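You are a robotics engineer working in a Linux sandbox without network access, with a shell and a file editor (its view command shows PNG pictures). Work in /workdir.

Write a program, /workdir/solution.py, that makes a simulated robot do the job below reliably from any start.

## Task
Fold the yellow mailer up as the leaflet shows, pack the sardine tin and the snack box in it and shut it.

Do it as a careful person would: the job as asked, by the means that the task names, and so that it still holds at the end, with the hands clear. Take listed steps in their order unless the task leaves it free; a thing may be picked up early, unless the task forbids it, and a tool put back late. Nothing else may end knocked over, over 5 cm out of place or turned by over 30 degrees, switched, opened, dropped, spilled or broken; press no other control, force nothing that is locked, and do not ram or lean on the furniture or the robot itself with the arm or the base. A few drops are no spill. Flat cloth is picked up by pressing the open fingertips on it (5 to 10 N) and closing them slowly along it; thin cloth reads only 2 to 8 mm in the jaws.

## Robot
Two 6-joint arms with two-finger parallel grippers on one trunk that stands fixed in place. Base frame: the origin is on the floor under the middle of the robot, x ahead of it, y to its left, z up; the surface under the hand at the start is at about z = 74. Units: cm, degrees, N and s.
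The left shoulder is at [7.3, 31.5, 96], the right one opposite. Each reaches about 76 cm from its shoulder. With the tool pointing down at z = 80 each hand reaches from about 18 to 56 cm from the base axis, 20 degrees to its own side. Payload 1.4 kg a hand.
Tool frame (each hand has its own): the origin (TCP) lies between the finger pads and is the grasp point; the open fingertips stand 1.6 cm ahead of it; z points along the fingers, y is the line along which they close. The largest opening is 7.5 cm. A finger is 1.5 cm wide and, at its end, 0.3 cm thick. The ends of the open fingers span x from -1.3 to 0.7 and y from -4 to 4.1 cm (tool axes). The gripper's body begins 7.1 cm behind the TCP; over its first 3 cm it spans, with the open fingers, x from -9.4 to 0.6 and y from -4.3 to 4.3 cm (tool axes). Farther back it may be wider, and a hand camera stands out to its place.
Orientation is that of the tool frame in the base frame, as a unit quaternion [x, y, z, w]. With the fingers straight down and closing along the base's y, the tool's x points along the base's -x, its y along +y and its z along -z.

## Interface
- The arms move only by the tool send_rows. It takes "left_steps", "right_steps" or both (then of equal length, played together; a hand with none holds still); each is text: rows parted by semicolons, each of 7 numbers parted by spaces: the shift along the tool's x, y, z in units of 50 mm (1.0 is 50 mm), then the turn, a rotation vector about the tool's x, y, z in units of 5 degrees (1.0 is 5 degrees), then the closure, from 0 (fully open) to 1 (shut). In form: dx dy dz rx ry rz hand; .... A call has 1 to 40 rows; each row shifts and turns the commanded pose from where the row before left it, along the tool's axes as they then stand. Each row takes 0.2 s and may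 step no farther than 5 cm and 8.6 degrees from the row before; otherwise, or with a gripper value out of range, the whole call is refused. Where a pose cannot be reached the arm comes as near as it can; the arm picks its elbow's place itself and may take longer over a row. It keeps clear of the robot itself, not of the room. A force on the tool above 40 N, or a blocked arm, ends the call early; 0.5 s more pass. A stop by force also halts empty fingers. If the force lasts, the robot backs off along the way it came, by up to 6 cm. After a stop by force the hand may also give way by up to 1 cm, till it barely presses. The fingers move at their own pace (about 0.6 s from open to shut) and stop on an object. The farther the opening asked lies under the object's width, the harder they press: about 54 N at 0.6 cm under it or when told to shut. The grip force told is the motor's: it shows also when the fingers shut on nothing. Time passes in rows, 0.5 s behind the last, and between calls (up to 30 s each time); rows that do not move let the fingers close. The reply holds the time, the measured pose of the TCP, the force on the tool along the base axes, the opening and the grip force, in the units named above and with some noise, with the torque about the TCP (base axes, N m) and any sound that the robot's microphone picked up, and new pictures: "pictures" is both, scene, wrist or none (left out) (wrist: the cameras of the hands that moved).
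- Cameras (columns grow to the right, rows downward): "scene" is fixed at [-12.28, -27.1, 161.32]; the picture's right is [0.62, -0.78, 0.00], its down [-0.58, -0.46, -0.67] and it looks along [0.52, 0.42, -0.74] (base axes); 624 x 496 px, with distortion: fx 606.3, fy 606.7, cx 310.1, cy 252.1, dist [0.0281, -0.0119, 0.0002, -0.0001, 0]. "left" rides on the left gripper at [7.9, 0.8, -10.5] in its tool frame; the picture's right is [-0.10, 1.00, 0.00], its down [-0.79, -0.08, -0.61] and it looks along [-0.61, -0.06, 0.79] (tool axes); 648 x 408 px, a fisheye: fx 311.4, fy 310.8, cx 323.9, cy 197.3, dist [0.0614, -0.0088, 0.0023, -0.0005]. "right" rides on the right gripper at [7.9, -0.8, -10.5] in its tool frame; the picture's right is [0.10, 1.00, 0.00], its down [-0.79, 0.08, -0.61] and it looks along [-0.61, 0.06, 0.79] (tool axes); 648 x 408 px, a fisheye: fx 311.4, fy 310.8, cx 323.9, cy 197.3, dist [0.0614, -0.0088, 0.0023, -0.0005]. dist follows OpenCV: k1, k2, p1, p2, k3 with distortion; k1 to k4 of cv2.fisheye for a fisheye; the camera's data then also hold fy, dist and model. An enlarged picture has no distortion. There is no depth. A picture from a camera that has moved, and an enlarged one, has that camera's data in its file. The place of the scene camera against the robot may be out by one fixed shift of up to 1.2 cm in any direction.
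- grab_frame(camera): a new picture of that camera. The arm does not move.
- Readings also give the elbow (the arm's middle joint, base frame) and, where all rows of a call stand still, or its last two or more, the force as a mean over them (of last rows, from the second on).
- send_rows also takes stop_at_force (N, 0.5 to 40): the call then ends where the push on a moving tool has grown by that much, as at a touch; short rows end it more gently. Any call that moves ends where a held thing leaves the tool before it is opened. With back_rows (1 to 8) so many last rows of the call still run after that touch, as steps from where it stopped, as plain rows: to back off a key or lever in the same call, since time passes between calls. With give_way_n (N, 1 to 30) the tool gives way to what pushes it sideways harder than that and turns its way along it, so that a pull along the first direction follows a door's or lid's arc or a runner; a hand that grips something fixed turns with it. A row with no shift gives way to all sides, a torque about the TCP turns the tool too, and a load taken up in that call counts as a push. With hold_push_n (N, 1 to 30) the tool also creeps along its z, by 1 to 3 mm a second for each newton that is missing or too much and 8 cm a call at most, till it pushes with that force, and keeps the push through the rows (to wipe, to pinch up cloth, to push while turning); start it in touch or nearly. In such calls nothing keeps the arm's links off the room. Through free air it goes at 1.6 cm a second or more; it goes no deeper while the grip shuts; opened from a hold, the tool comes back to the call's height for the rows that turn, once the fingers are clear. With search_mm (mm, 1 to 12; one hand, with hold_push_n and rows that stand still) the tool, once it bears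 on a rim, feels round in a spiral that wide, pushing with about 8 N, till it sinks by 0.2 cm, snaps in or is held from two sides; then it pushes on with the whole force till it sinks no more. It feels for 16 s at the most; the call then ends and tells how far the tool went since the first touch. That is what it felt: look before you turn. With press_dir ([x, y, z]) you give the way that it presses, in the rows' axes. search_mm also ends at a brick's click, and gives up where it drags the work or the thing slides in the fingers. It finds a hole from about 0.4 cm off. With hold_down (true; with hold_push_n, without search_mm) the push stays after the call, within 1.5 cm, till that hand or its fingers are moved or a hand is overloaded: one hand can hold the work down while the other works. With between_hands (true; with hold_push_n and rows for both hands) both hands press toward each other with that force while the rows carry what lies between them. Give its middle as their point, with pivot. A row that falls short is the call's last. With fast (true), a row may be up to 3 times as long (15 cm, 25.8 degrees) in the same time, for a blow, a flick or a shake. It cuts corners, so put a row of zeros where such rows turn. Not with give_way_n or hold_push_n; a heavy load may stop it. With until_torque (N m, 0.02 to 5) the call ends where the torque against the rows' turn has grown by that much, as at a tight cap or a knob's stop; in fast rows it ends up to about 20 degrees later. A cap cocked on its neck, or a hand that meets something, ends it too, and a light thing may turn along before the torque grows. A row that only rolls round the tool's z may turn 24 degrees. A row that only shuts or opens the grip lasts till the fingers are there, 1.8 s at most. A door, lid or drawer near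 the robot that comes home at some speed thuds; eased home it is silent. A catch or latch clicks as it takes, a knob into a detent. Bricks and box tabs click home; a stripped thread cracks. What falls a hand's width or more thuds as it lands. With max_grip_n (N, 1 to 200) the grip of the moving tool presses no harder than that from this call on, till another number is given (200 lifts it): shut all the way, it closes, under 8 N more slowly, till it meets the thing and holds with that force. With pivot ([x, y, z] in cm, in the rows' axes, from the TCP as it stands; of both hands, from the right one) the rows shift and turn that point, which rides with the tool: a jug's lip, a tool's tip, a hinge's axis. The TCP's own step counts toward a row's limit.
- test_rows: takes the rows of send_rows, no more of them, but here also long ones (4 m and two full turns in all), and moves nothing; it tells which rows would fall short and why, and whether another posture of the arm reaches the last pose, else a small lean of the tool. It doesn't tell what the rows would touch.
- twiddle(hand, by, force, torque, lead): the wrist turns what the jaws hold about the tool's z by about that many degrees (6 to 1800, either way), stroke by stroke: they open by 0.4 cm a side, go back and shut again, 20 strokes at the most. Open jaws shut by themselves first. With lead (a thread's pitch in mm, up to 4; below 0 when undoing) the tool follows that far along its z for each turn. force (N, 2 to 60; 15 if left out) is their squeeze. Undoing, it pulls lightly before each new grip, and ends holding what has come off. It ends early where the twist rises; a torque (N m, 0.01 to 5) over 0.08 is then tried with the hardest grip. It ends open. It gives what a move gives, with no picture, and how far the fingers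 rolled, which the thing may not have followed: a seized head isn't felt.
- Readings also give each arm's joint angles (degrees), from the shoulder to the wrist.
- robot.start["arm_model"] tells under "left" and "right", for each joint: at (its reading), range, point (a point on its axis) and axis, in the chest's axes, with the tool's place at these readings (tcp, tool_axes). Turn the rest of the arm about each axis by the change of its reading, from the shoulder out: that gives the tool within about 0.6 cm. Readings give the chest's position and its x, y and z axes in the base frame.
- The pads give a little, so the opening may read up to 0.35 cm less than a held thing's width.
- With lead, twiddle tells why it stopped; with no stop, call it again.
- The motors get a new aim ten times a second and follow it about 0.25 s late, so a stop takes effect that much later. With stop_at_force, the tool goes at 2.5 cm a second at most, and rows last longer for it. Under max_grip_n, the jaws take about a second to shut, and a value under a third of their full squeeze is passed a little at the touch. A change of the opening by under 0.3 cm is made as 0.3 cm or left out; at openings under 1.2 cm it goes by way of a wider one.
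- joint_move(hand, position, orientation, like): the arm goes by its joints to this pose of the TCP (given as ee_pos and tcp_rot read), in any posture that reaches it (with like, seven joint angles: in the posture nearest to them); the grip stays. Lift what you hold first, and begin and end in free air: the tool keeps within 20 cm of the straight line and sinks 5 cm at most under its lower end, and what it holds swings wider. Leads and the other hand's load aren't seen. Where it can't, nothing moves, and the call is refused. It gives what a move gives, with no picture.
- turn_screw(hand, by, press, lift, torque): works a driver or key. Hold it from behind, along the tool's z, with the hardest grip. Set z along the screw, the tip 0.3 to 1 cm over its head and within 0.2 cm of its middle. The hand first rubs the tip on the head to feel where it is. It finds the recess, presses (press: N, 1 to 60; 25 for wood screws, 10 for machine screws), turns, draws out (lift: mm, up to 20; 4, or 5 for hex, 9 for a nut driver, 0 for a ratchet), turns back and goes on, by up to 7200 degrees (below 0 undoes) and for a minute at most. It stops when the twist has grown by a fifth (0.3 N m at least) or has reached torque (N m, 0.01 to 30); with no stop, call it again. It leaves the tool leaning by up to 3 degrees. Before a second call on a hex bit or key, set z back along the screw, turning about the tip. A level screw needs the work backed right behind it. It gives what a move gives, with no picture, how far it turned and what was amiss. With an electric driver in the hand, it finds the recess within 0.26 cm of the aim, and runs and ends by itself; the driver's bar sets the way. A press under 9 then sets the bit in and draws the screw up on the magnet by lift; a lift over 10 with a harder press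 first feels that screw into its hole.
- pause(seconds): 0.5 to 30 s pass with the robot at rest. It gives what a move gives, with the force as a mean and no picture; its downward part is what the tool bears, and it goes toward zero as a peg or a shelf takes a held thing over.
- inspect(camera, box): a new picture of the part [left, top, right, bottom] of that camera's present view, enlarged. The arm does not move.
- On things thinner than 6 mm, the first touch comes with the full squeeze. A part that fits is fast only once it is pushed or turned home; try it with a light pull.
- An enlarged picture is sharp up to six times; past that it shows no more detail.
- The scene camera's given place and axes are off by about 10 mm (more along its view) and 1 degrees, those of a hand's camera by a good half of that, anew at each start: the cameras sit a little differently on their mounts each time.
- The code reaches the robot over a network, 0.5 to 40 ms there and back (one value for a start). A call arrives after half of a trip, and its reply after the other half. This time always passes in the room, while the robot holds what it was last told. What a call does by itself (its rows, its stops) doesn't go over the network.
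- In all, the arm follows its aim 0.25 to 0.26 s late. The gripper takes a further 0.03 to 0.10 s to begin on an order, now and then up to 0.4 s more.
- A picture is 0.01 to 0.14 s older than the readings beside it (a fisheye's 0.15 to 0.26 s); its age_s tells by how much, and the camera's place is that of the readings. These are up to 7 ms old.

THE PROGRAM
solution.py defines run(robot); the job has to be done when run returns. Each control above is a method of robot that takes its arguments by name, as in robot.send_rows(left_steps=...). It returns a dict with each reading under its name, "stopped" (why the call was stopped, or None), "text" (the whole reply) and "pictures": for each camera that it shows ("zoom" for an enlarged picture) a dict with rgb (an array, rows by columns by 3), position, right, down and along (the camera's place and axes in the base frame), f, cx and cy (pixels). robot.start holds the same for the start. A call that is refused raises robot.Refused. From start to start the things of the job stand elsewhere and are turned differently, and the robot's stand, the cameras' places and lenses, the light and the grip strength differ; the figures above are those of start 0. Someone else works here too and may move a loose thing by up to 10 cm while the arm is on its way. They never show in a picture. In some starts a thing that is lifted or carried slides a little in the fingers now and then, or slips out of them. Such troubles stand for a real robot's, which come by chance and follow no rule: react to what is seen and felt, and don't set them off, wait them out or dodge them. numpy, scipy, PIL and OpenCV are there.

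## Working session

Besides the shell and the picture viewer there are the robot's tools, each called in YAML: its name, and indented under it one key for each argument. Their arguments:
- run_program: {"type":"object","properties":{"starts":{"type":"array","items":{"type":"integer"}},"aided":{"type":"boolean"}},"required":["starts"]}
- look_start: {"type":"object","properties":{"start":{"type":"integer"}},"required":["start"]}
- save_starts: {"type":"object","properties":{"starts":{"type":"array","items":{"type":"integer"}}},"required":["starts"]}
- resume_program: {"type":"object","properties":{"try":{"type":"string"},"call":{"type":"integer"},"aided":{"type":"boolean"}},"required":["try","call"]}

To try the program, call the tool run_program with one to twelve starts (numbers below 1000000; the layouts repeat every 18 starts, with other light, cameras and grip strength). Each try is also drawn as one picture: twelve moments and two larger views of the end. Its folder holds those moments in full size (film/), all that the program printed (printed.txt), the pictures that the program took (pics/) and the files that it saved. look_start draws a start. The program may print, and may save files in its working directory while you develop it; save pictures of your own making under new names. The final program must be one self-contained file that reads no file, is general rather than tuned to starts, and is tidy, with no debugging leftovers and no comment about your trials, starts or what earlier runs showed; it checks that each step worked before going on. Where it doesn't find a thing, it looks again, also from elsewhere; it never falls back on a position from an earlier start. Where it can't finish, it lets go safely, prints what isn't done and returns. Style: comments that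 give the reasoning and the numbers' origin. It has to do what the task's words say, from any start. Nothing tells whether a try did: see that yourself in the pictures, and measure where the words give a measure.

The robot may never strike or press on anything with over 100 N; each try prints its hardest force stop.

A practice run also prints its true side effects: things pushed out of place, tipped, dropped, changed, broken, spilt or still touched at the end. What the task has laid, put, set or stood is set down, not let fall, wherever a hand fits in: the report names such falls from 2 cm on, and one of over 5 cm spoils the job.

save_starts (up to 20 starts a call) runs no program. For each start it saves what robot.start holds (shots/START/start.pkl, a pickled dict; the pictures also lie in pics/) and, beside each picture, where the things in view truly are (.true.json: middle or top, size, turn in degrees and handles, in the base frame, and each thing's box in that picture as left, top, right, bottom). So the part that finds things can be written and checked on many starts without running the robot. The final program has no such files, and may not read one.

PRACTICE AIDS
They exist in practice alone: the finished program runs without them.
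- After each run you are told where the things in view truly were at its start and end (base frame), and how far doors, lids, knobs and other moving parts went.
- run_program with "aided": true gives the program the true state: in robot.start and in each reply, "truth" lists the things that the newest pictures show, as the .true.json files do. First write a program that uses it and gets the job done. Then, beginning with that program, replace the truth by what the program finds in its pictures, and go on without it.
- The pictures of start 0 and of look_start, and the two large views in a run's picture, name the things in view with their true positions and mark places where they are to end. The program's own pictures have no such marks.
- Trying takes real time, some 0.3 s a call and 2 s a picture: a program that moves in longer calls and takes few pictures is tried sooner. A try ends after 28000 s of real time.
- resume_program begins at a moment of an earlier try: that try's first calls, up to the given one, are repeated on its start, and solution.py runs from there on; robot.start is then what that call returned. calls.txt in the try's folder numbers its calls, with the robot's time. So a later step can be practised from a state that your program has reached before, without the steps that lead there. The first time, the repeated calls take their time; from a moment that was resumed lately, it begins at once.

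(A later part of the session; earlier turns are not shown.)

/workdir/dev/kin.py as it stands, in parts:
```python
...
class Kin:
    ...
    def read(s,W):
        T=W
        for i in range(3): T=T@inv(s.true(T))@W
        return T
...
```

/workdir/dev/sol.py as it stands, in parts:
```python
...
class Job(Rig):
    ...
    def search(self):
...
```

```bash
cd /workdir && grep -n SAVED runs/078_start21/log.txt | tr '\n' ' '; echo; awk '/SAVED 8/{f=1} f{print} /TROUBLE lock/{n++; if(n==2) exit}' runs/078_start21/log.txt | cut -c1-200
```

```text
1:SAVED 0 0 19:SAVED 1 41 54:SAVED 2 84 90:SAVED 3 129 144:SAVED 4 208 239:SAVED 5 324 304:SAVED 6 395 325:SAVED 7 418 346:SAVED 8 440 
SAVED 8 440
#441 straighten_back_wall:1211 t700 R(9.5,-18.8,7.3)F(-8,3,2) o0.0 | BW76 FW90 rBE86 rW7 dM(0.3,0.2,-1)
#442 straighten_back_wall:1212 t701 R(9.5,-8.4,3.5) o0.0 | BW76 FW90 rBE86 rW7 dM(0.3,0.2,-1)
#443 straighten_back_wall:1213 t703 R(6.5,-8.4,3.5)F(6,-2,-2) o0.0 | BW92 FW91 rBE86 rW7 dM(0.0,-0.0,-2)
#445 straighten_back_wall:1215 t710 R(9.6,-18.3,3.6)F(6,-3,-2) o0.0 | BW83 FW90 rBE86 rW7 dM(0.1,-0.0,-2)
#446 roll_side:1233 t712 R(0.9,-27.1,5.6)e(-0.1,-0.1,-0.4) o0.0 | BW83 FW90 dM(0.3,0.1,-1)
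#447 roll_side:1234 t713 L(-5.7,4.9,3.5)e(0.3,-0.2,0.0)F(-1,-2,10) o0.22 | BW83 FW90 lO2 lP4 dM(0.5,0.3,-0)t6
#448 roll_side:1235 t714 R(1.1,-25.8,0.9)e(0.1,0.2,-0.3) o0.0 | BW83 FW90 lO2 lP4 dM(0.5,0.3,-0)t6
#449 roll_side:1235 t715 R(0.9,-25.8,1.0) o0.0 | BW83 FW90 lO2 lP3 dM(0.5,0.3,-0)t6
#450 roll_side:1235 t716 R(0.9,-25.9,1.1) o0.0 | BW83 FW90 lO2 lP3 dM(0.5,0.3,-0)t6
#451 roll_side:1236 t717 R(1.1,-22.1,1.7)e(0.1,-0.3,0.5) o0.0 | BW83 FW90 lO2 lP3 rBE86 dM(0.5,0.3,-0)t6
#452 roll_side:1239 t719 R(1.5,-22.6,2.6)e(0.5,-1.0,0.1) o0.0 L(-5.6,4.0,2.9)e(0.5,-0.6,0.4)F(2,4,4) o0.2 | BW82 FW86 rBE86 rI6 rO9 rP7 dM(1.0,-0.1,-0)t1
#453 roll_side:1241 t720 R(1.6,-20.2,6.9)e(0.1,-0.6,-0.0) o0.0 | BW82 FW86 rBE86 rI9 rW7 rO28 rP10 dM(1.0,-0.1,-0)t1
#454 roll_side:1241 t721 R(2.1,-16.2,10.4)e(-0.1,-0.6,-0.0) o0.0 | BW82 FW86 rBE86 rI7 rW7 rO57 rP8 dM(1.0,-0.2,-0)t1
#455 roll_side:1241 t723 R(2.6,-10.7,12.0)e(0.1,-0.6,0.3)F(4,-2,-2) o2.99 | BW82 FW86 rI6 rW7 rO86 rP7 dM(1.0,-0.2,-0)t1
#456 roll_side:1241 t724 R(3.2,-8.4,11.7)e(0.7,-0.8,0.7) o5.98 | BW82 FW86 rI13 rW7 rP16 dM(1.0,-0.2,-0)t1
#457 roll_side:1241 t724 R(3.5,-6.2,10.4)e(1.0,-0.4,1.4) o6.95 | BW82 FW86 rI14 rW7 rP41 dM(1.0,-0.2,-0)t1
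#458 roll_side:1241 t726 R(2.7,-5.7,7.1)e(0.2,-0.5,0.2)F(-3,-3,3) o6.97 | BW82 FW86 rI32 rW7 rP61 dM(1.0,-0.2,-0)t1
#459 roll_side:1241 t726 R(2.6,-5.8,5.1)e(0.1,-0.6,0.2)F(-3,-3,4) o6.48 | BW83 FW86 rI53 rW7 rP66 dM(1.0,-0.2,-0)t1
#460 roll_side:1241 t727 R(2.4,-6.4,3.4)e(-0.1,-0.3,0.3) o4.96 | BW83 FW86 rI56 rW7 rP82 dM(1.0,-0.2,-1)t1
#461 roll_side:1241 t728 R(2.4,-7.1,2.1) o3.79 | BW83 FW86 rI69 rW7 rP82 dM(1.0,-0.3,-1)t1
#462 roll_side:1242 t729 R(2.3,-9.4,1.5) o3.08 | BW83 FW86 rI78 rW7 rP82 dM(1.0,-0.3,-1)t1
#463 lock_side:1261 t730 L(-5.5,3.8,2.9)e(0.6,-0.8,0.4) o0.2 | BW84 FW86 rI78 rW7 rP82 dM(1.0,-0.3,-1)t1
#464 lock_side:1262 t731 R(2.6,-10.2,1.6)e(0.1,-0.3,0.4) o0.87 | BW84 FW86 rI111 rW7 rP69 dM(1.3,-0.1,-0)t1
#465 jaws t732 R(2.6,-10.2,1.6)e(0.1,-0.3,0.4) o0.87 | BW84 FW86 rI111 rW7 rP69 dM(1.3,-0.1,-0)t1
#466 press:1256 t733 R(-3.8,-10.2,7.4)e(0.2,-0.3,0.8)F(-3,-2,18) o0.87 | BW84 FW86 rI111 rW7 rP69 dM(1.3,-0.1,-0)t1
#467 press:1256 t734 R(-3.8,-10.2,7.4)e(0.2,-0.3,0.8)F(-3,-2,23) o0.87 | BW84 FW86 rI110 rW7 rP70 dM(1.3,-0.1,-0)t1
#468 press:1256 t735 R(-4.0,-10.6,6.9)e(0.0,-0.7,0.3)F(-1,-1,28) o0.87 | BW84 FW86 rI110 rW7 rP70 dM(1.3,-0.1,-0)t1
#469 press:1257 t737 R(2.6,-10.2,1.6) o0.87 | BW84 FW86 rI110 rW7 rP70 dM(1.4,-0.2,-0)t1
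#470 lock_side:1261 t737 L(-5.3,3.9,2.8)e(0.9,-0.6,0.3) o0.2 | BW84 FW83 rI110 rW7 rP70 dM(1.4,-0.2,-0)t1
#471 lock_side:1262 t738 R(2.6,-10.2,1.6)e(0.1,-0.3,0.4) o0.87 | BW84 FW83 rI110 rW7 rP70 dM(1.4,-0.2,-0)t1
#472 jaws t739 R(2.6,-10.2,1.6)e(0.1,-0.3,0.4) o0.87 | BW84 FW83 rI110 rW7 rP70 dM(1.4,-0.2,-0)t1
#473 press:1256 t740 R(-3.8,-10.2,7.4)e(0.2,-0.3,0.8)F(-1,-1,16) o0.87 | BW84 FW83 rI110 rW7 rP70 dM(1.4,-0.2,-0)t1
#474 press:1256 t742 R(-3.8,-10.2,7.4)e(0.2,-0.3,0.8)F(-1,-2,24) o0.87 | BW84 FW83 rI109 rW7 rP71 dM(1.4,-0.2,-0)t1
#475 press:1256 t743 R(-4.1,-10.4,6.9)e(-0.1,-0.5,0.3)F(-0,-4,32) o0.88 | BW84 FW83 rI107 rW7 rP73 dM(1.4,-0.2,-0)t1
#476 press:1257 t744 R(2.6,-10.1,1.6) o0.87 | BW84 FW83 rI106 rW7 rP74 dM(1.4,-0.2,-0)t1
#477 lock_side:1261 t745 L(-5.1,3.9,2.8)e(0.9,-0.6,0.3) o0.2 | BW84 FW88 rI106 rW7 rP74 dM(1.4,-0.2,-0)t1
#478 lock_side:1262 t746 R(2.6,-10.3,1.5)e(0.1,-0.4,0.3) o0.88 | BW84 FW88 rI106 rW7 rP74 dM(1.4,-0.2,-0)t1
#479 jaws t747 R(2.6,-10.3,1.5)e(0.1,-0.4,0.3) o0.87 | BW84 FW88 rI106 rW7 rP74 dM(1.4,-0.2,-0)t1
#480 press:1256 t748 R(-3.7,-10.2,7.3)e(0.3,-0.3,0.7)F(-4,-2,16) o0.87 | BW84 FW88 rI106 rW7 rP74 dM(1.4,-0.2,-0)t1
#481 press:1256 t749 R(-3.6,-10.4,7.4)e(0.4,-0.5,0.8)F(-2,0,24) o0.87 | BW84 FW88 rI106 rW7 rP74 dM(1.4,-0.2,-0)t1
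#482 press:1256 t750 R(-4.0,-10.5,6.9)e(0.0,-0.6,0.3)F(-1,-2,31) o0.88 | BW84 FW87 rI105 rW7 rP75 dM(1.4,-0.2,-0)
#483 press:1257 t752 R(2.7,-10.1,1.5) o0.87 | BW84 FW88 rI104 rW7 rP76 dM(1.4,-0.2,-0)t1
#484 lock_side:1261 t752 L(-5.2,3.9,2.8)e(0.9,-0.6,0.2) o0.2 | BW84 FW85 rI105 rW7 rP76 dM(1.4,-0.2,-0)t1
#485 lock_side:1262 t754 R(2.7,-10.3,1.6)e(0.2,-0.4,0.4) o0.87 | BW84 FW85 rI105 rW7 rP76 dM(1.4,-0.2,-0)t1
#486 jaws t754 R(2.7,-10.3,1.6)e(0.2,-0.4,0.4) o0.87 | BW84 FW85 rI105 rW7 rP76 dM(1.4,-0.2,-0)t1
#487 press:1256 t756 R(-3.8,-10.2,7.4)e(0.2,-0.3,0.8)F(-1,-0,16) o0.87 | BW84 FW85 rI105 rW7 rP76 dM(1.4,-0.2,-0)t1
#488 press:1256 t757 R(-3.7,-10.2,7.4)e(0.3,-0.3,0.8)F(-1,-2,23) o0.87 | BW84 FW85 rI105 rW7 rP76 dM(1.4,-0.2,-0)t1
#489 press:1256 t758 R(-4.0,-10.5,6.9)e(-0.0,-0.6,0.3)F(1,-1,31) o0.87 | BW84 FW85 rI104 rW7 rP76 dM(1.4,-0.2,-0)t1
#490 press:1257 t759 R(2.7,-10.1,1.6) o0.88 | BW84 FW85 rI104 rW7 rP76 dM(1.4,-0.2,-0)t1
TROUBLE lock the right wall | the right tabs don't click ['roll_side:1243', 'lock_side:1270']
#491 jaws t760 R(2.9,-10.0,1.7)e(0.4,-0.1,0.1) o2.38 | BW84 FW84 rI103 rW7 rP76 dM(1.4,-0.2,-0)
#492 withdraw:1595 t763 R(-5.6,-9.8,14.2) o2.38 | BW84 FW84 rI103 rW7 rP76 dM(1.4,-0.2,-0)
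#493 rest:916 t765 R(-10.7,-39.0,20.0) o7.46 | BW84 FW84 rI103 rP76 dM(1.4,-0.2,-0)
#494 carry:1087 t766 L(-4.9,4.0,3.0)e(1.0,-0.5,0.1) o0.2 | BW84 FW88 rI103 rP76 dM(1.4,-0.2,-1)t1
#495 carry:1089 t767 L(-4.9,3.9,3.0)e(1.1,-0.7,0.1) o0.2 | BW84 FW88 rI103 rP76 dM(1.3,-0.5,-2)t1
#496 carry:1090 t767 L(-5.0,3.8,2.9)e(1.0,-0.8,0.3) o0.2 | BW84 FW88 rI103 rP76 dM(1.4,-0.5,-2)t1
#497 carry:1090 t768 L(-5.0,3.8,2.8)e(1.0,-0.8,0.3) o0.2 | BW84 FW88 rI103 rP76 dM(1.3,-0.5,-2)
#498 carry:1090 t769 L(-5.5,4.1,2.9)e(0.5,-0.4,0.4) o0.2 | BW84 FW89 rI103 rP76 dM(0.9,-0.1,-1)t1
#499 locate:993 t771 R(-5.7,-15.2,20.0)e(-0.2,0.3,-0.3) o7.46 | BW84 FW89 rI103 rW7 rP76 dM(0.3,0.4,-1)t1
  MEASURE err(-0.15,0.00,-0.2) prior(-0.3,-0.4,1) back 84>83.2/83.5 right outer 48>85.0/89.7 right inner 55>55.0/103.4 right top 35>34.9/75.7 131 0.63 
#502 straighten_back_wall:1211 t776 R(9.5,-18.9,7.1) o0.0 | BW84 FW89 rI103 rW7 rP76 dM(0.2,0.1,0)t1
#503 straighten_back_wall:1212 t777 R(9.4,-8.5,3.6) o0.0 | BW84 FW89 rI103 rW7 rP76 dM(0.2,0.1,0)t1
#504 straighten_back_wall:1213 t779 R(6.0,-8.5,3.3)e(-0.5,-0.0,-0.2) o0.0 | BW91 FW91 rI103 rW7 rP76 dM(-0.7,0.1,-1)
#506 straighten_back_wall:1215 t786 R(9.5,-17.9,3.7) o0.0 | BW91 FW91 rI103 rW7 rP76 dM(-0.7,0.1,-1)
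#507 roll_side:1231 t788 R(2.4,-22.2,4.0)F(2,-1,-4) o7.5 | BW90 FW91 rI103 rW7 rP76 dM(0.3,0.0,-0)
#508 roll_side:1239 t789 R(2.4,-22.2,3.9) o7.5 L(-6.4,4.0,2.9)e(-0.2,-0.1,0.4) o0.2 | BW90 FW87 rI103 rW7 rP76 dM(0.2,0.0,-0)t1
#509 roll_side:1241 t791 R(2.5,-10.8,3.8) o7.5 | BW90 FW87 rI104 rW7 rP76 dM(0.2,0.0,-0)t1
#510 roll_side:1241 t792 R(1.1,-6.4,4.7)e(-1.4,-1.2,-2.2) o7.21 | BW90 FW87 rI104 rW7 rP76 dM(0.2,0.0,-0)t1
#511 roll_side:1241 t793 R(1.0,-6.5,2.9)e(-1.5,-1.3,-2.0) o6.49 | BW90 FW87 rI104 rW7 rP76 dM(0.2,0.0,1)t1
#512 roll_side:1241 t794 R(1.1,-7.1,1.4)e(-1.4,-1.0,-1.7) o5.0 | BW89 FW87 rI103 rW7 rP76 dM(0.2,0.0,1)t1
#513 roll_side:1241 t795 R(1.2,-8.5,1.1)e(-1.3,-1.4,-0.8)F(-3,-2,9) o3.86 | BW88 FW87 rI99 rW7 rP80 dM(0.2,0.0,1)t1 heard: click, click
#514 roll_side:1242 t796 R(1.4,-10.7,1.2)e(-1.1,-1.4,-0.0)F(-5,-5,12) o3.21 | BW88 FW87 rI99 rW7 rP81 dM(0.2,0.0,1)t1
#515 roll_side:1242 t797 R(2.3,-10.0,1.3)e(-0.2,-0.7,0.1)F(-9,-7,16) o3.21 | BW88 FW87 rI95 rW7 rP85 dM(0.4,0.5,2)
#516 lock_side:1261 t797 L(-6.2,4.2,2.8) o0.2 | BW88 FW87 rI95 rW7 rP85 dM(0.4,0.5,2)
#517 lock_side:1262 t799 R(2.8,-9.8,1.5)e(0.3,0.1,0.3)F(-2,-1,7) o0.87 | BW88 FW88 rI96 rW7 rP85 dM(0.4,0.6,2)
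#518 jaws t800 R(2.8,-9.7,1.5)e(0.3,0.2,0.3)F(-2,-1,8) o0.92 | BW88 FW88 rI95 rW7 rP85 dM(0.4,0.6,2)
#519 press:1256 t802 R(-3.7,-9.7,7.1)e(0.3,0.2,0.5)F(-5,-3,24) o0.94 | BW88 FW88 rI95 rW7 rP86 dM(0.4,0.6,2)
#520 press:1256 t803 R(-3.6,-9.8,7.1)e(0.4,0.1,0.5)F(-4,-1,28) o0.94 | BW88 FW88 rI93 rW7 dM(0.4,0.6,2)
#521 press:1256 t804 R(-3.8,-9.9,6.7)F(-3,-2,32) o0.94 | BW88 FW88 rW7 dM(0.4,0.6,2)
#522 press:1257 t805 R(3.0,-9.6,1.5)e(0.5,0.3,-0.1)F(-3,-1,4) o0.94 | BW88 FW88 rW7 dM(0.4,0.6,2)
#523 lock_side:1261 t806 L(-6.4,4.3,2.8)e(0.1,0.3,0.2) o0.2 | BW88 FW85 rW7 dM(0.4,0.6,2)
#524 lock_side:1262 t807 R(2.9,-9.6,1.5)e(0.4,0.3,0.3)F(-2,-1,8) o0.87 | BW88 FW85 rW7 dM(0.4,0.6,2)
#525 jaws t808 R(2.9,-9.5,1.5)e(0.4,0.4,0.3)F(-2,-1,7) o0.94 | BW88 FW85 rW7 dM(0.4,0.6,2)
#526 press:1256 t810 R(-3.6,-9.6,7.1)e(0.4,0.3,0.5)F(-5,-3,22) o0.95 | BW88 FW85 rW7 dM(0.4,0.6,3)
#527 press:1256 t811 R(-3.5,-9.7,7.1)e(0.5,0.2,0.5)F(-4,-2,30) o0.94 | BW88 FW85 rW7 dM(0.4,0.7,3)
#528 press:1256 t812 R(-3.8,-9.9,6.7)F(-4,-3,35) o0.94 | BW88 FW84 rW7 dM(0.4,0.7,3)
#529 press:1257 t813 R(3.1,-9.5,1.5)e(0.6,0.4,-0.1) o0.94 | BW88 FW85 rW7 dM(0.4,0.7,3)
#530 lock_side:1261 t814 L(-6.1,4.4,2.8)e(0.1,0.4,0.2) o0.2 | BW88 FW89 rW7 dM(0.5,0.6,2)
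#531 lock_side:1262 t815 R(3.0,-9.6,1.5)e(0.5,0.3,0.3)F(-2,-2,8) o0.87 | BW88 FW89 rW7 dM(0.5,0.6,2)
#532 jaws t816 R(3.0,-9.6,1.5)e(0.5,0.3,0.3)F(-3,-1,8) o0.94 | BW88 FW89 rW7 dM(0.5,0.6,2)
#533 press:1256 t818 R(-3.6,-9.6,7.1)e(0.4,0.3,0.5)F(-3,-3,23) o0.94 | BW88 FW89 rW7 dM(0.5,0.6,2)
#534 press:1256 t819 R(-3.6,-9.7,7.0)e(0.4,0.2,0.4)F(-3,-2,29) o0.94 | BW88 FW89 rW7 dM(0.5,0.7,2)
#535 press:1256 t820 R(3.3,-9.5,1.7) o0.94 | BW88 FW90 rW7 dM(0.7,0.6,2)t1 stopped in row 4 (right hand): the force on the tool passed its limit at 41 N (the readings are from after the stop); the com
TROUBLE lock the right wall | stopped in row 4 (right hand): the force on the tool passed its limit at 41 N (the readings are from after the ['roll_side:1243', 'lock_side:1266']
```

```bash
cd /workdir && cat > dev/locks.py <<'E'
import sys,glob,re
for f in sorted(sum((glob.glob(f'/workdir/runs/{int(t):03d}_start*/log.txt') for t in sys.argv[1:]),[])):
    L=open(f).read().split('\n');n=0;first=None
    for l in L:
        if 'press:' in l:
            if n==0: first=l
            n+=1
        if 'click' in l and 'heard' in l or 'TROUBLE lock' in l:
            g=lambda k,s:(re.search(r' %s(-?\d+)'%k,s.split('|')[-1]) or [0,'-'])[1]
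            s=first or l
            print(f[14:26],l.split()[0],l.split()[1][:10],'presses',n,'BW',g('BW',s),'FW',g('FW',s),re.findall(r'dM\(.*?\)t?\d*',s),re.findall(r'F\(.*?\)',l),l.count('click'))
            n=-99;first=None
        if l.startswith('SAVED') or 'TROUBLE' in l: n=0;first=None
E
python3 dev/locks.py 66 67 68 69 70 71 72 73 74 75 78
```

```text
066_start15/ #340 <genexpr>: presses 0 BW 87 FW 89 ['dM(0.9,-0.0,1)'] ['F(-4,1,28)'] 2
066_start15/ #399 <genexpr>: presses -99 BW 89 FW 91 ['dM(0.8,-0.3,-0)t1'] ['F(-4,1,20)'] 2
068_start11/ #361 <genexpr>: presses 0 BW 88 FW 90 ['dM(0.2,-0.2,2)'] ['F(-4,-2,35)'] 2
068_start11/ #420 <genexpr>: presses -99 BW 89 FW 90 ['dM(1.2,-0.4,0)t2'] ['F(-2,2,19)'] 2
070_start4/l TROUBLE lock presses 0 BW - FW - [] [] 0
070_start4/l TROUBLE lock presses 0 BW - FW - [] [] 0
070_start4/l TROUBLE lock presses 0 BW - FW - [] [] 0
070_start4/l TROUBLE lock presses 0 BW - FW - [] [] 0
071_start4/l TROUBLE lock presses 0 BW - FW - [] [] 0
072_start4/l #352 press:10 presses 2 BW 83 FW 90 ['dM(0.8,0.3,1)t1'] ['F(-4,-1,30)'] 2
073_start0/l #438 lock_side: presses 0 BW 85 FW 87 ['dM(1.2,0.3,1)'] ['F(-2,1,27)'] 2
073_start0/l #503 lock_side: presses 0 BW 89 FW 87 ['dM(0.5,-0.3,-0)t1'] ['F(-2,-1,17)'] 2
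073_start2/l #370 lock_side: presses 0 BW 87 FW 88 ['dM(0.2,-0.1,0)'] ['F(-4,-2,27)'] 2
073_start2/l #434 lock_side: presses 0 BW 89 FW 88 ['dM(1.0,-0.5,0)t2'] ['F(-3,0,19)'] 2
073_start6/l #417 lock_side: presses 0 BW 87 FW 88 ['dM(0.6,0.2,1)'] ['F(-3,-1,33)'] 2
073_start6/l #484 lock_side: presses 0 BW 88 FW 88 ['dM(0.3,-0.6,-1)t1'] ['F(-1,-1,17)'] 2
073_start7/l #369 lock_side: presses 0 BW 87 FW 87 ['dM(0.6,-0.1,-0)t1'] ['F(-3,-2,20)'] 2
073_start7/l #432 lock_side: presses 0 BW 89 FW 88 ['dM(1.0,-0.5,-1)t1'] ['F(-4,2,21)'] 2
075_start19/ #388 press:1243 presses 1 BW 86 FW 86 ['dM(0.7,-0.0,0)'] ['F(-5,-1,22)'] 2
075_start19/ #459 press:1243 presses 1 BW 89 FW 87 ['dM(0.2,-0.2,0)t1'] ['F(-3,1,17)'] 2
075_start23/ TROUBLE lock presses 0 BW - FW - [] [] 0
075_start23/ #459 press:1243 presses 2 BW 84 FW 87 ['dM(0.2,0.6,1)'] ['F(-2,0,24)'] 2
075_start23/ #528 press:1243 presses 1 BW 88 FW 88 ['dM(0.4,-0.5,0)t1'] ['F(-1,0,16)'] 2
078_start21/ TROUBLE lock presses 16 BW 84 FW 86 ['dM(1.3,-0.1,-0)t1'] [] 1
078_start21/ #513 roll_side: presses 0 BW 88 FW 87 ['dM(0.2,0.0,1)t1'] ['F(-3,-2,9)'] 2
078_start21/ TROUBLE lock presses -88 BW - FW - [] [] 0
078_start21/ TROUBLE lock presses 3 BW 88 FW 87 ['dM(1.0,0.4,2)'] [] 0
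078_start21/ TROUBLE lock presses 3 BW 88 FW 87 ['dM(1.5,0.7,2)t1'] [] 0
078_start21/ TROUBLE lock presses 3 BW 88 FW 87 ['dM(1.6,0.9,2)t1'] [] 0
078_start26/ #408 press:1256 presses 6 BW 83 FW 87 ['dM(1.0,0.3,1)t1'] ['F(-1,-1,25)'] 2
078_start26/ #480 press:1256 presses 1 BW 89 FW 88 ['dM(0.7,-0.5,0)t1'] ['F(-2,1,19)'] 2
078_start27/ #397 press:1256 presses 6 BW 83 FW 89 ['dM(0.1,-0.2,1)'] ['F(0,1,22)'] 2
078_start27/ #470 press:1256 presses 2 BW 87 FW 88 ['dM(0.8,-0.4,-1)t2'] ['F(-2,-1,22)'] 2
078_start28/ #379 press:1256 presses 2 BW 83 FW 89 ['dM(-0.0,-0.1,1)'] ['F(-4,-2,27)'] 2
078_start28/ #447 press:1256 presses 1 BW 89 FW 88 ['dM(0.9,-0.3,-1)t2'] ['F(-2,1,19)'] 2
078_start30/ #373 press:1256 presses 2 BW 84 FW 87 ['dM(0.7,0.1,0)t1'] ['F(-1,0,24)'] 2
078_start31/ #378 press:1256 presses 3 BW 83 FW 89 ['dM(-0.5,-0.0,1)'] ['F(-5,-1,31)'] 2
078_start31/ #445 press:1256 presses 1 BW 88 FW 88 ['dM(0.7,-0.5,-0)t1'] ['F(-5,1,21)'] 2
```

```bash
cd /workdir && awk '/SAVED 9/{f=1} f{print} /TROUBLE fold/{n++; if(n==1) exit}' runs/078_start30/log.txt | cut -c1-200; ls runs/078_start30/*.pkl | tail -22 | xargs -n1 basename | tr '\n' ' '; cat dev/vw.py
```

```text
SAVED 9 385
#386 let_go:1079 t592 L(-6.1,4.2,2.8)F(-3,3,5) o0.2 | BW88 FW90 lBE-2 dM(0.2,0.2,1)
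#387 let_go:1079 t593 L(-6.0,4.2,2.7)F(-1,3,5) o0.2 | BW88 FW90 lBE-2 dM(0.3,0.1,1)
#388 let_go:1079 t594 L(-6.1,4.2,2.8)F(3,2,4) o0.2 | BW88 FW90 lBE-2 dM(0.3,0.1,1)
#389 jaws t595 L(-6.0,4.2,3.0)e(0.1,-0.4,0.5) o2.81 | BW88 FW90 lBE-2 dM(0.2,0.1,1) left hand out of reach, approached as far as the arm can: row 1 (row 1: the arm can't take that pose from this postu
#390 let_go:1083 t597 L(-8.9,13.8,9.0)e(-2.7,1.5,-2.5) o2.81 | BW88 FW90 lBE-2 rW6 dM(-1.5,1.7,-0)
#391 hold_for:1101 t598 L(-1.6,26.9,12.0)e(0.4,-0.1,-2.0) o3.1 | lBE-2 rW6 dM(-1.5,1.7,-0)
#392 locate:993 t600 R(-5.2,-8.1,20.5)e(0.0,0.3,0.3) o7.51 | lBE-2 rW6 dM(-1.5,1.7,-0)
  MEASURE err(-0.27,-0.08,-0.3) prior(1.5,-1.7,0) 152 0.8 
#395 take_hold:1069 t603 R(-6.2,-4.0,8.8) o2.99 | BW88 FW90 rW6 dM(0.3,0.1,0)
#396 take_hold:1070 t604 R(-6.1,-4.1,2.9)e(0.0,0.1,0.4) o2.99 | BW88 FW90 rW6 dM(0.3,0.1,0)
#397 take_hold:1070 t605 R(-6.3,-4.3,2.4) o2.99 | BW88 FW90 rW6 dM(0.3,0.1,0)
#398 take_hold:1070 t606 R(-6.2,-4.2,2.5) o2.99 | BW88 FW90 rW6 dM(0.3,0.1,0)
#400 jaws t607 R(-6.2,-4.1,2.5) o0.2 | BW88 FW90 rW6 dM(-0.0,0.1,0)
#401 carry:1087 t608 R(-6.2,-4.2,2.8) o0.2 | BW88 FW90 rW6 dM(-0.0,-0.0,-1)
#402 carry:1089 t610 R(-6.3,-4.3,2.8)F(3,3,-4) o0.2 | BW88 FW90 rW6 dM(-0.3,0.1,0)t1
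#403 carry:1090 t610 R(-6.2,-4.2,2.6) o0.2 | BW88 FW90 rW6 dM(-0.1,0.1,0)
#404 locate:993 t612 L(-6.5,9.2,19.8)e(-1.2,0.8,-0.5) o7.51 | BW88 FW90 rW6 dM(-0.1,0.3,0)
  MEASURE err(0.65,-0.64,-2.1) prior(0.1,-0.3,-0) back 88>88.0/88.3 68 0.42 
#407 fold_ears:1188 t617 L(-7.4,18.6,4.9)e(0.6,-0.4,-1.1) o0.0 | BW88 FW90 lBE-2 rW6 dM(-0.7,0.7,2)
#408 fold_ears:1190 t618 L(-7.0,17.4,2.1)e(0.9,-0.6,-1.0) o0.0 | BW88 FW90 lBE-2 rW6 dM(-0.7,0.7,2)
#409 fold_ears:1190 t618 L(-8.1,17.9,2.4)e(-0.2,-0.1,-0.7) o0.0 | BW88 FW90 lBE-2 rW6 dM(-0.7,0.7,2)
#410 fold_ears:1190 t619 L(-8.1,18.0,2.2)e(-0.2,0.0,-1.0) o0.0 | BW88 FW90 lBE-2 rW6 dM(-0.7,0.7,2)
#411 fold_ears:1191 t625 L(-4.1,6.3,3.9)e(0.1,0.3,0.7) o0.0 | BW88 FW90 lBE-2 lFE161 dM(-0.1,0.3,1)t1
#412 fold_ears:1192 t627 L(-1.7,14.1,5.5)e(-0.7,0.1,0.5) o0.0 | BW88 FW90 lBE-2 dM(-0.2,0.4,1)
#413 fold_ears:1195 t630 L(9.3,21.7,6.9)e(0.3,-0.3,-0.1)F(-9,-3,1) o0.0 | BW88 FW90 lBE-2 dM(-0.6,0.5,2)
#414 fold_ears:1197 t632 L(8.7,17.2,1.4)e(0.5,-0.8,-0.2)F(5,4,-3) o0.0 | BW88 FW90 lBE-2 dM(-0.6,0.5,2)
#415 fold_ears:1197 t632 L(8.4,17.8,1.8)e(0.2,-0.2,0.2) o0.0 | BW88 FW90 lBE-2 dM(-0.6,0.6,2)
#416 fold_ears:1197 t633 L(8.2,17.9,1.6)F(8,4,-4) o0.0 | BW88 FW90 lBE-2 dM(-0.6,0.6,2)
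#417 fold_ears:1198 t639 L(7.4,8.7,1.9)e(3.3,2.6,0.3)F(1,5,0) o0.0 | BW88 FW91 lBE47 dM(-0.6,-0.2,-0)
#418 fold_ears:1199 t641 L(2.0,19.6,4.3)e(-0.0,0.6,-0.7) o0.0 | BW89 FW90 lBE23 dM(-1.6,1.0,4)t1
#419 fold_ears:1202 t644 L(-2.0,27.0,12.1)e(-0.0,-0.0,-1.9) o2.99 | BW89 FW90 rW6 dM(-0.5,0.7,2)t1
#420 locate:993 t646 L(-7.0,16.2,19.0)e(-1.2,0.8,-1.2) o7.51 | BW89 FW90 rW6 dM(-0.5,0.7,2)t1
  MEASURE err(0.16,-4.74,-1.9) prior(0.5,-0.7,-2) back 88>84.2/89.0 left front ear 88>88.0/89.4 left back ear 88>-1.9/23.4 89 0.43 
TROUBLE fold in the left ears | the left back ear crease is bent by only -2 degrees ['fold_ears:1206', 'require:1003']
v285_r.pkl v301_r.pkl v309_r.pkl v325_r.pkl v331_r.pkl v346_r.pkl v394_r.pkl v406_l.pkl v422_l.pkl v431_l.pkl v447_l.pkl v450_l.pkl v459_l.pkl v462_l.pkl v478_l.pkl v485_l.pkl v488_l.pkl v504_l.pkl v507_l.pkl v514_l.pkl v530_l.pkl v533_l.pkl import sys,glob,pickle,os;sys.path.insert(0,'/workdir/dev')
from sol import *
np.set_printoptions(suppress=True,precision=2,linewidth=220)
def mkview(l,c):
    v=View(l);v.camera=c;return v
def load(f):
    d=pickle.load(open(f,'rb'));d['view']=mkview(d['lens'],d['camera']);t=d['truth'].get('yellow mailer')
    d['true']=d.get('gauge',np.eye(4))@flat(*t['centre'][:2],t['yaw']+90) if t else None;d['name']=f.split('/')[-2][:3]+f.split('/')[-2][9:]+os.path.basename(f)[:-4];return d
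def draw(v,frame=None,angles={},col=(255,0,255),im=None):
    if im is None: im=np.ascontiguousarray(v.lens['rgb'][:,:,::-1]).copy()
    if frame is not None:
        F=panel_frames(angles);p,q,_=outline(F,apply(inv(frame),v.camera[:3,3]))
        for u in v.project(apply(frame,np.einsum('nij,nj->ni',F[p,:3,:3],q)+F[p,:3,3])): cv2.circle(im,tuple(np.round(u*8).astype(int)),8,col,-1,cv2.LINE_AA,3)
    return im
def mont(ims,names,cols=3,w=500,out='/tmp/v.png'):
    o=[]
    for im,n in zip(ims,names):
        im=cv2.resize(im,(w,int(w*ims[0].shape[0]/ims[0].shape[1])),interpolation=cv2.INTER_AREA);cv2.putText(im,n,(4,14),0,.45,(255,255,255),2);cv2.putText(im,n,(4,14),0,.45,(200,0,0),1);o.append(im)
    while len(o)%cols: o.append(o[0]*0)
    cv2.imwrite(out,np.vstack([np.hstack(o[i:i+cols]) for i in range(0,len(o),cols)]))
```

```bash
cd /workdir && grep -E '^#389' runs/078_start30/log.txt; sed -n '386,391p' runs/078_start30/calls.txt | cut -c1-420; ls runs/078_start30 | grep -v pkl | tr '\n' ' '; echo; grep -h 'out of reach\|could not' runs/07[3-8]*/log.txt | cut -c1-330
```

```text
#389 jaws t595 L(-6.0,4.2,3.0)e(0.1,-0.4,0.5) o2.81 | BW88 FW90 lBE-2 dM(0.2,0.1,1) left hand out of reach, approached as far as the arm can: row 1 (row 1: the arm can't take that pose from this posture; short by 0.0 cm and 7.0 degree
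386 592.0 s send_rows
387 592.8 s send_rows
388 593.6 s send_rows
389 595.3 s send_rows
390 596.6 s send_rows
391 598.1 s send_rows
0.state 1.state 2.state 3.state 4.state 5.state 6.state 7.state 8.state 9.state calls.txt film film.png log.txt pics printed.txt solution.py 
#67 deliver:1382 t85 L(12.8,32.9,3.1) o5.56 |  dM(0.0,0.0,-0) sar[33.2, 37.3, 77.1],0 left hand out of reach, approached as far as the arm can: row 22 (row 22: the arm would meet the robot's body; short by 1.3 cm and 0.0 degrees)
#798 place_backstop:1278 t1122 R(5.6,-30.5,16.1) o4.46 | L54 rW95 dM(-0.3,0.0,0) right hand out of reach, approached as far as the arm can: row 4 (row 4: the arm would meet the robot's body; short by 0.6 cm and 1.0 degrees)
TROUBLE shut the lid | an arm could not go on ['shut:1307', 'place_backstop:1278']
#806 place_backstop:1278 t1134 R(5.4,-30.3,16.1) o4.46 | L54 rW95 dM(-0.3,-0.0,-0) right hand out of reach, approached as far as the arm can: row 4 (row 4: the arm would meet the robot's body; short by 0.7 cm and 1.0 degrees)
TROUBLE shut the lid | an arm could not go on ['shut:1307', 'place_backstop:1278']
#56 deliver:1488 t70 L(10.7,43.0,2.6) o5.58 |  dM(0.0,-0.0,0) sar[31.9, 39.2, 76.5],0 left hand out of reach, approached as far as the arm can: row 22 (row 22: the arm would meet the robot's body; short by 0.4 cm and 0.0 degrees)
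#57 deliver:1497 t70 L(10.7,43.0,2.6) o5.58 |  dM(0.0,-0.0,0) left hand out of reach, approached as far as the arm can: row 1 (row 1: the arm would meet the robot's body; short by 0.6 cm and 0.0 degrees)
#59 release:1479 t72 L(10.8,43.0,2.8) o6.27 |  dM(0.0,-0.0,0) left hand out of reach, approached as far as the arm can: row 1 (row 1: the arm would meet the robot's body; short by 2.8 cm and 0.0 degrees)
TROUBLE lay the sardine tin aside | an arm could not go on ['park:1515', 'deliver:1501']
#60 withdraw:1595 t73 L(10.8,43.0,2.8) o6.27 |  dM(0.0,-0.0,0) left hand out of reach, approached as far as the arm can: row 1 (row 1: the arm would meet the robot's body; short by 1.6 cm and 0.0 degrees)
#61 withdraw:1595 t74 L(10.8,43.0,2.8) o6.27 |  dM(0.0,-0.0,0) left hand out of reach, approached as far as the arm can: row 1 (row 1: the arm would meet the robot's body; short by 1.6 cm and 0.0 degrees)
#62 withdraw:1595 t74 L(10.8,43.0,2.8) o6.27 |  dM(0.0,-0.0,0) left hand out of reach, approached as far as the arm can: row 1 (row 1: the arm would meet the robot's body; short by 1.5 cm and 0.0 degrees)
#89 deliver:1488 t107 L(-11.2,21.5,2.9) o5.02 |  dM(-0.0,0.0,0) sna[33.3, 32.8, 76.9],0 left hand out of reach, approached as far as the arm can: row 25 (row 25: the arm would meet the robot's body; short by 0.9 cm and 0.0 degrees)
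#90 deliver:1497 t108 L(-11.2,21.5,2.9) o5.02 |  dM(-0.0,0.0,0) left hand out of reach, approached as far as the arm can: row 1 (row 1: the arm would meet the robot's body; short by 0.7 cm and 0.0 degrees)
#92 release:1479 t109 L(-11.1,21.5,3.5) o5.93 |  dM(-0.0,0.0,0) left hand out of reach, approached as far as the arm can: row 1 (row 1: the arm would meet the robot's body; short by 2.2 cm and 0.0 degrees)
TROUBLE lay the snack box aside | an arm could not go on ['park:1515', 'deliver:1501']
#93 withdraw:1595 t110 L(-11.1,21.5,3.5) o5.93 |  dM(-0.0,0.0,0) left hand out of reach, approached as far as the arm can: row 1 (row 1: the arm would meet the robot's body; short by 1.4 cm and 0.0 degrees)
#94 withdraw:1595 t111 L(-11.1,21.5,3.5) o5.93 |  dM(-0.0,0.0,0) left hand out of reach, approached as far as the arm can: row 1 (row 1: the arm would meet the robot's body; short by 1.6 cm and 0.0 degrees)
#95 withdraw:1595 t112 L(-11.1,21.5,3.5) o5.93 |  dM(-0.0,0.0,0) left hand out of reach, approached as far as the arm can: row 1 (row 1: the arm would meet the robot's body; short by 1.3 cm and 0.0 degrees)
#389 jaws t595 L(-6.0,4.2,3.0)e(0.1,-0.4,0.5) o2.81 | BW88 FW90 lBE-2 dM(0.2,0.1,1) left hand out of reach, approached as far as the arm can: row 1 (row 1: the arm can't take that pose from this posture; short by 0.0 cm and 7.0 degree
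```

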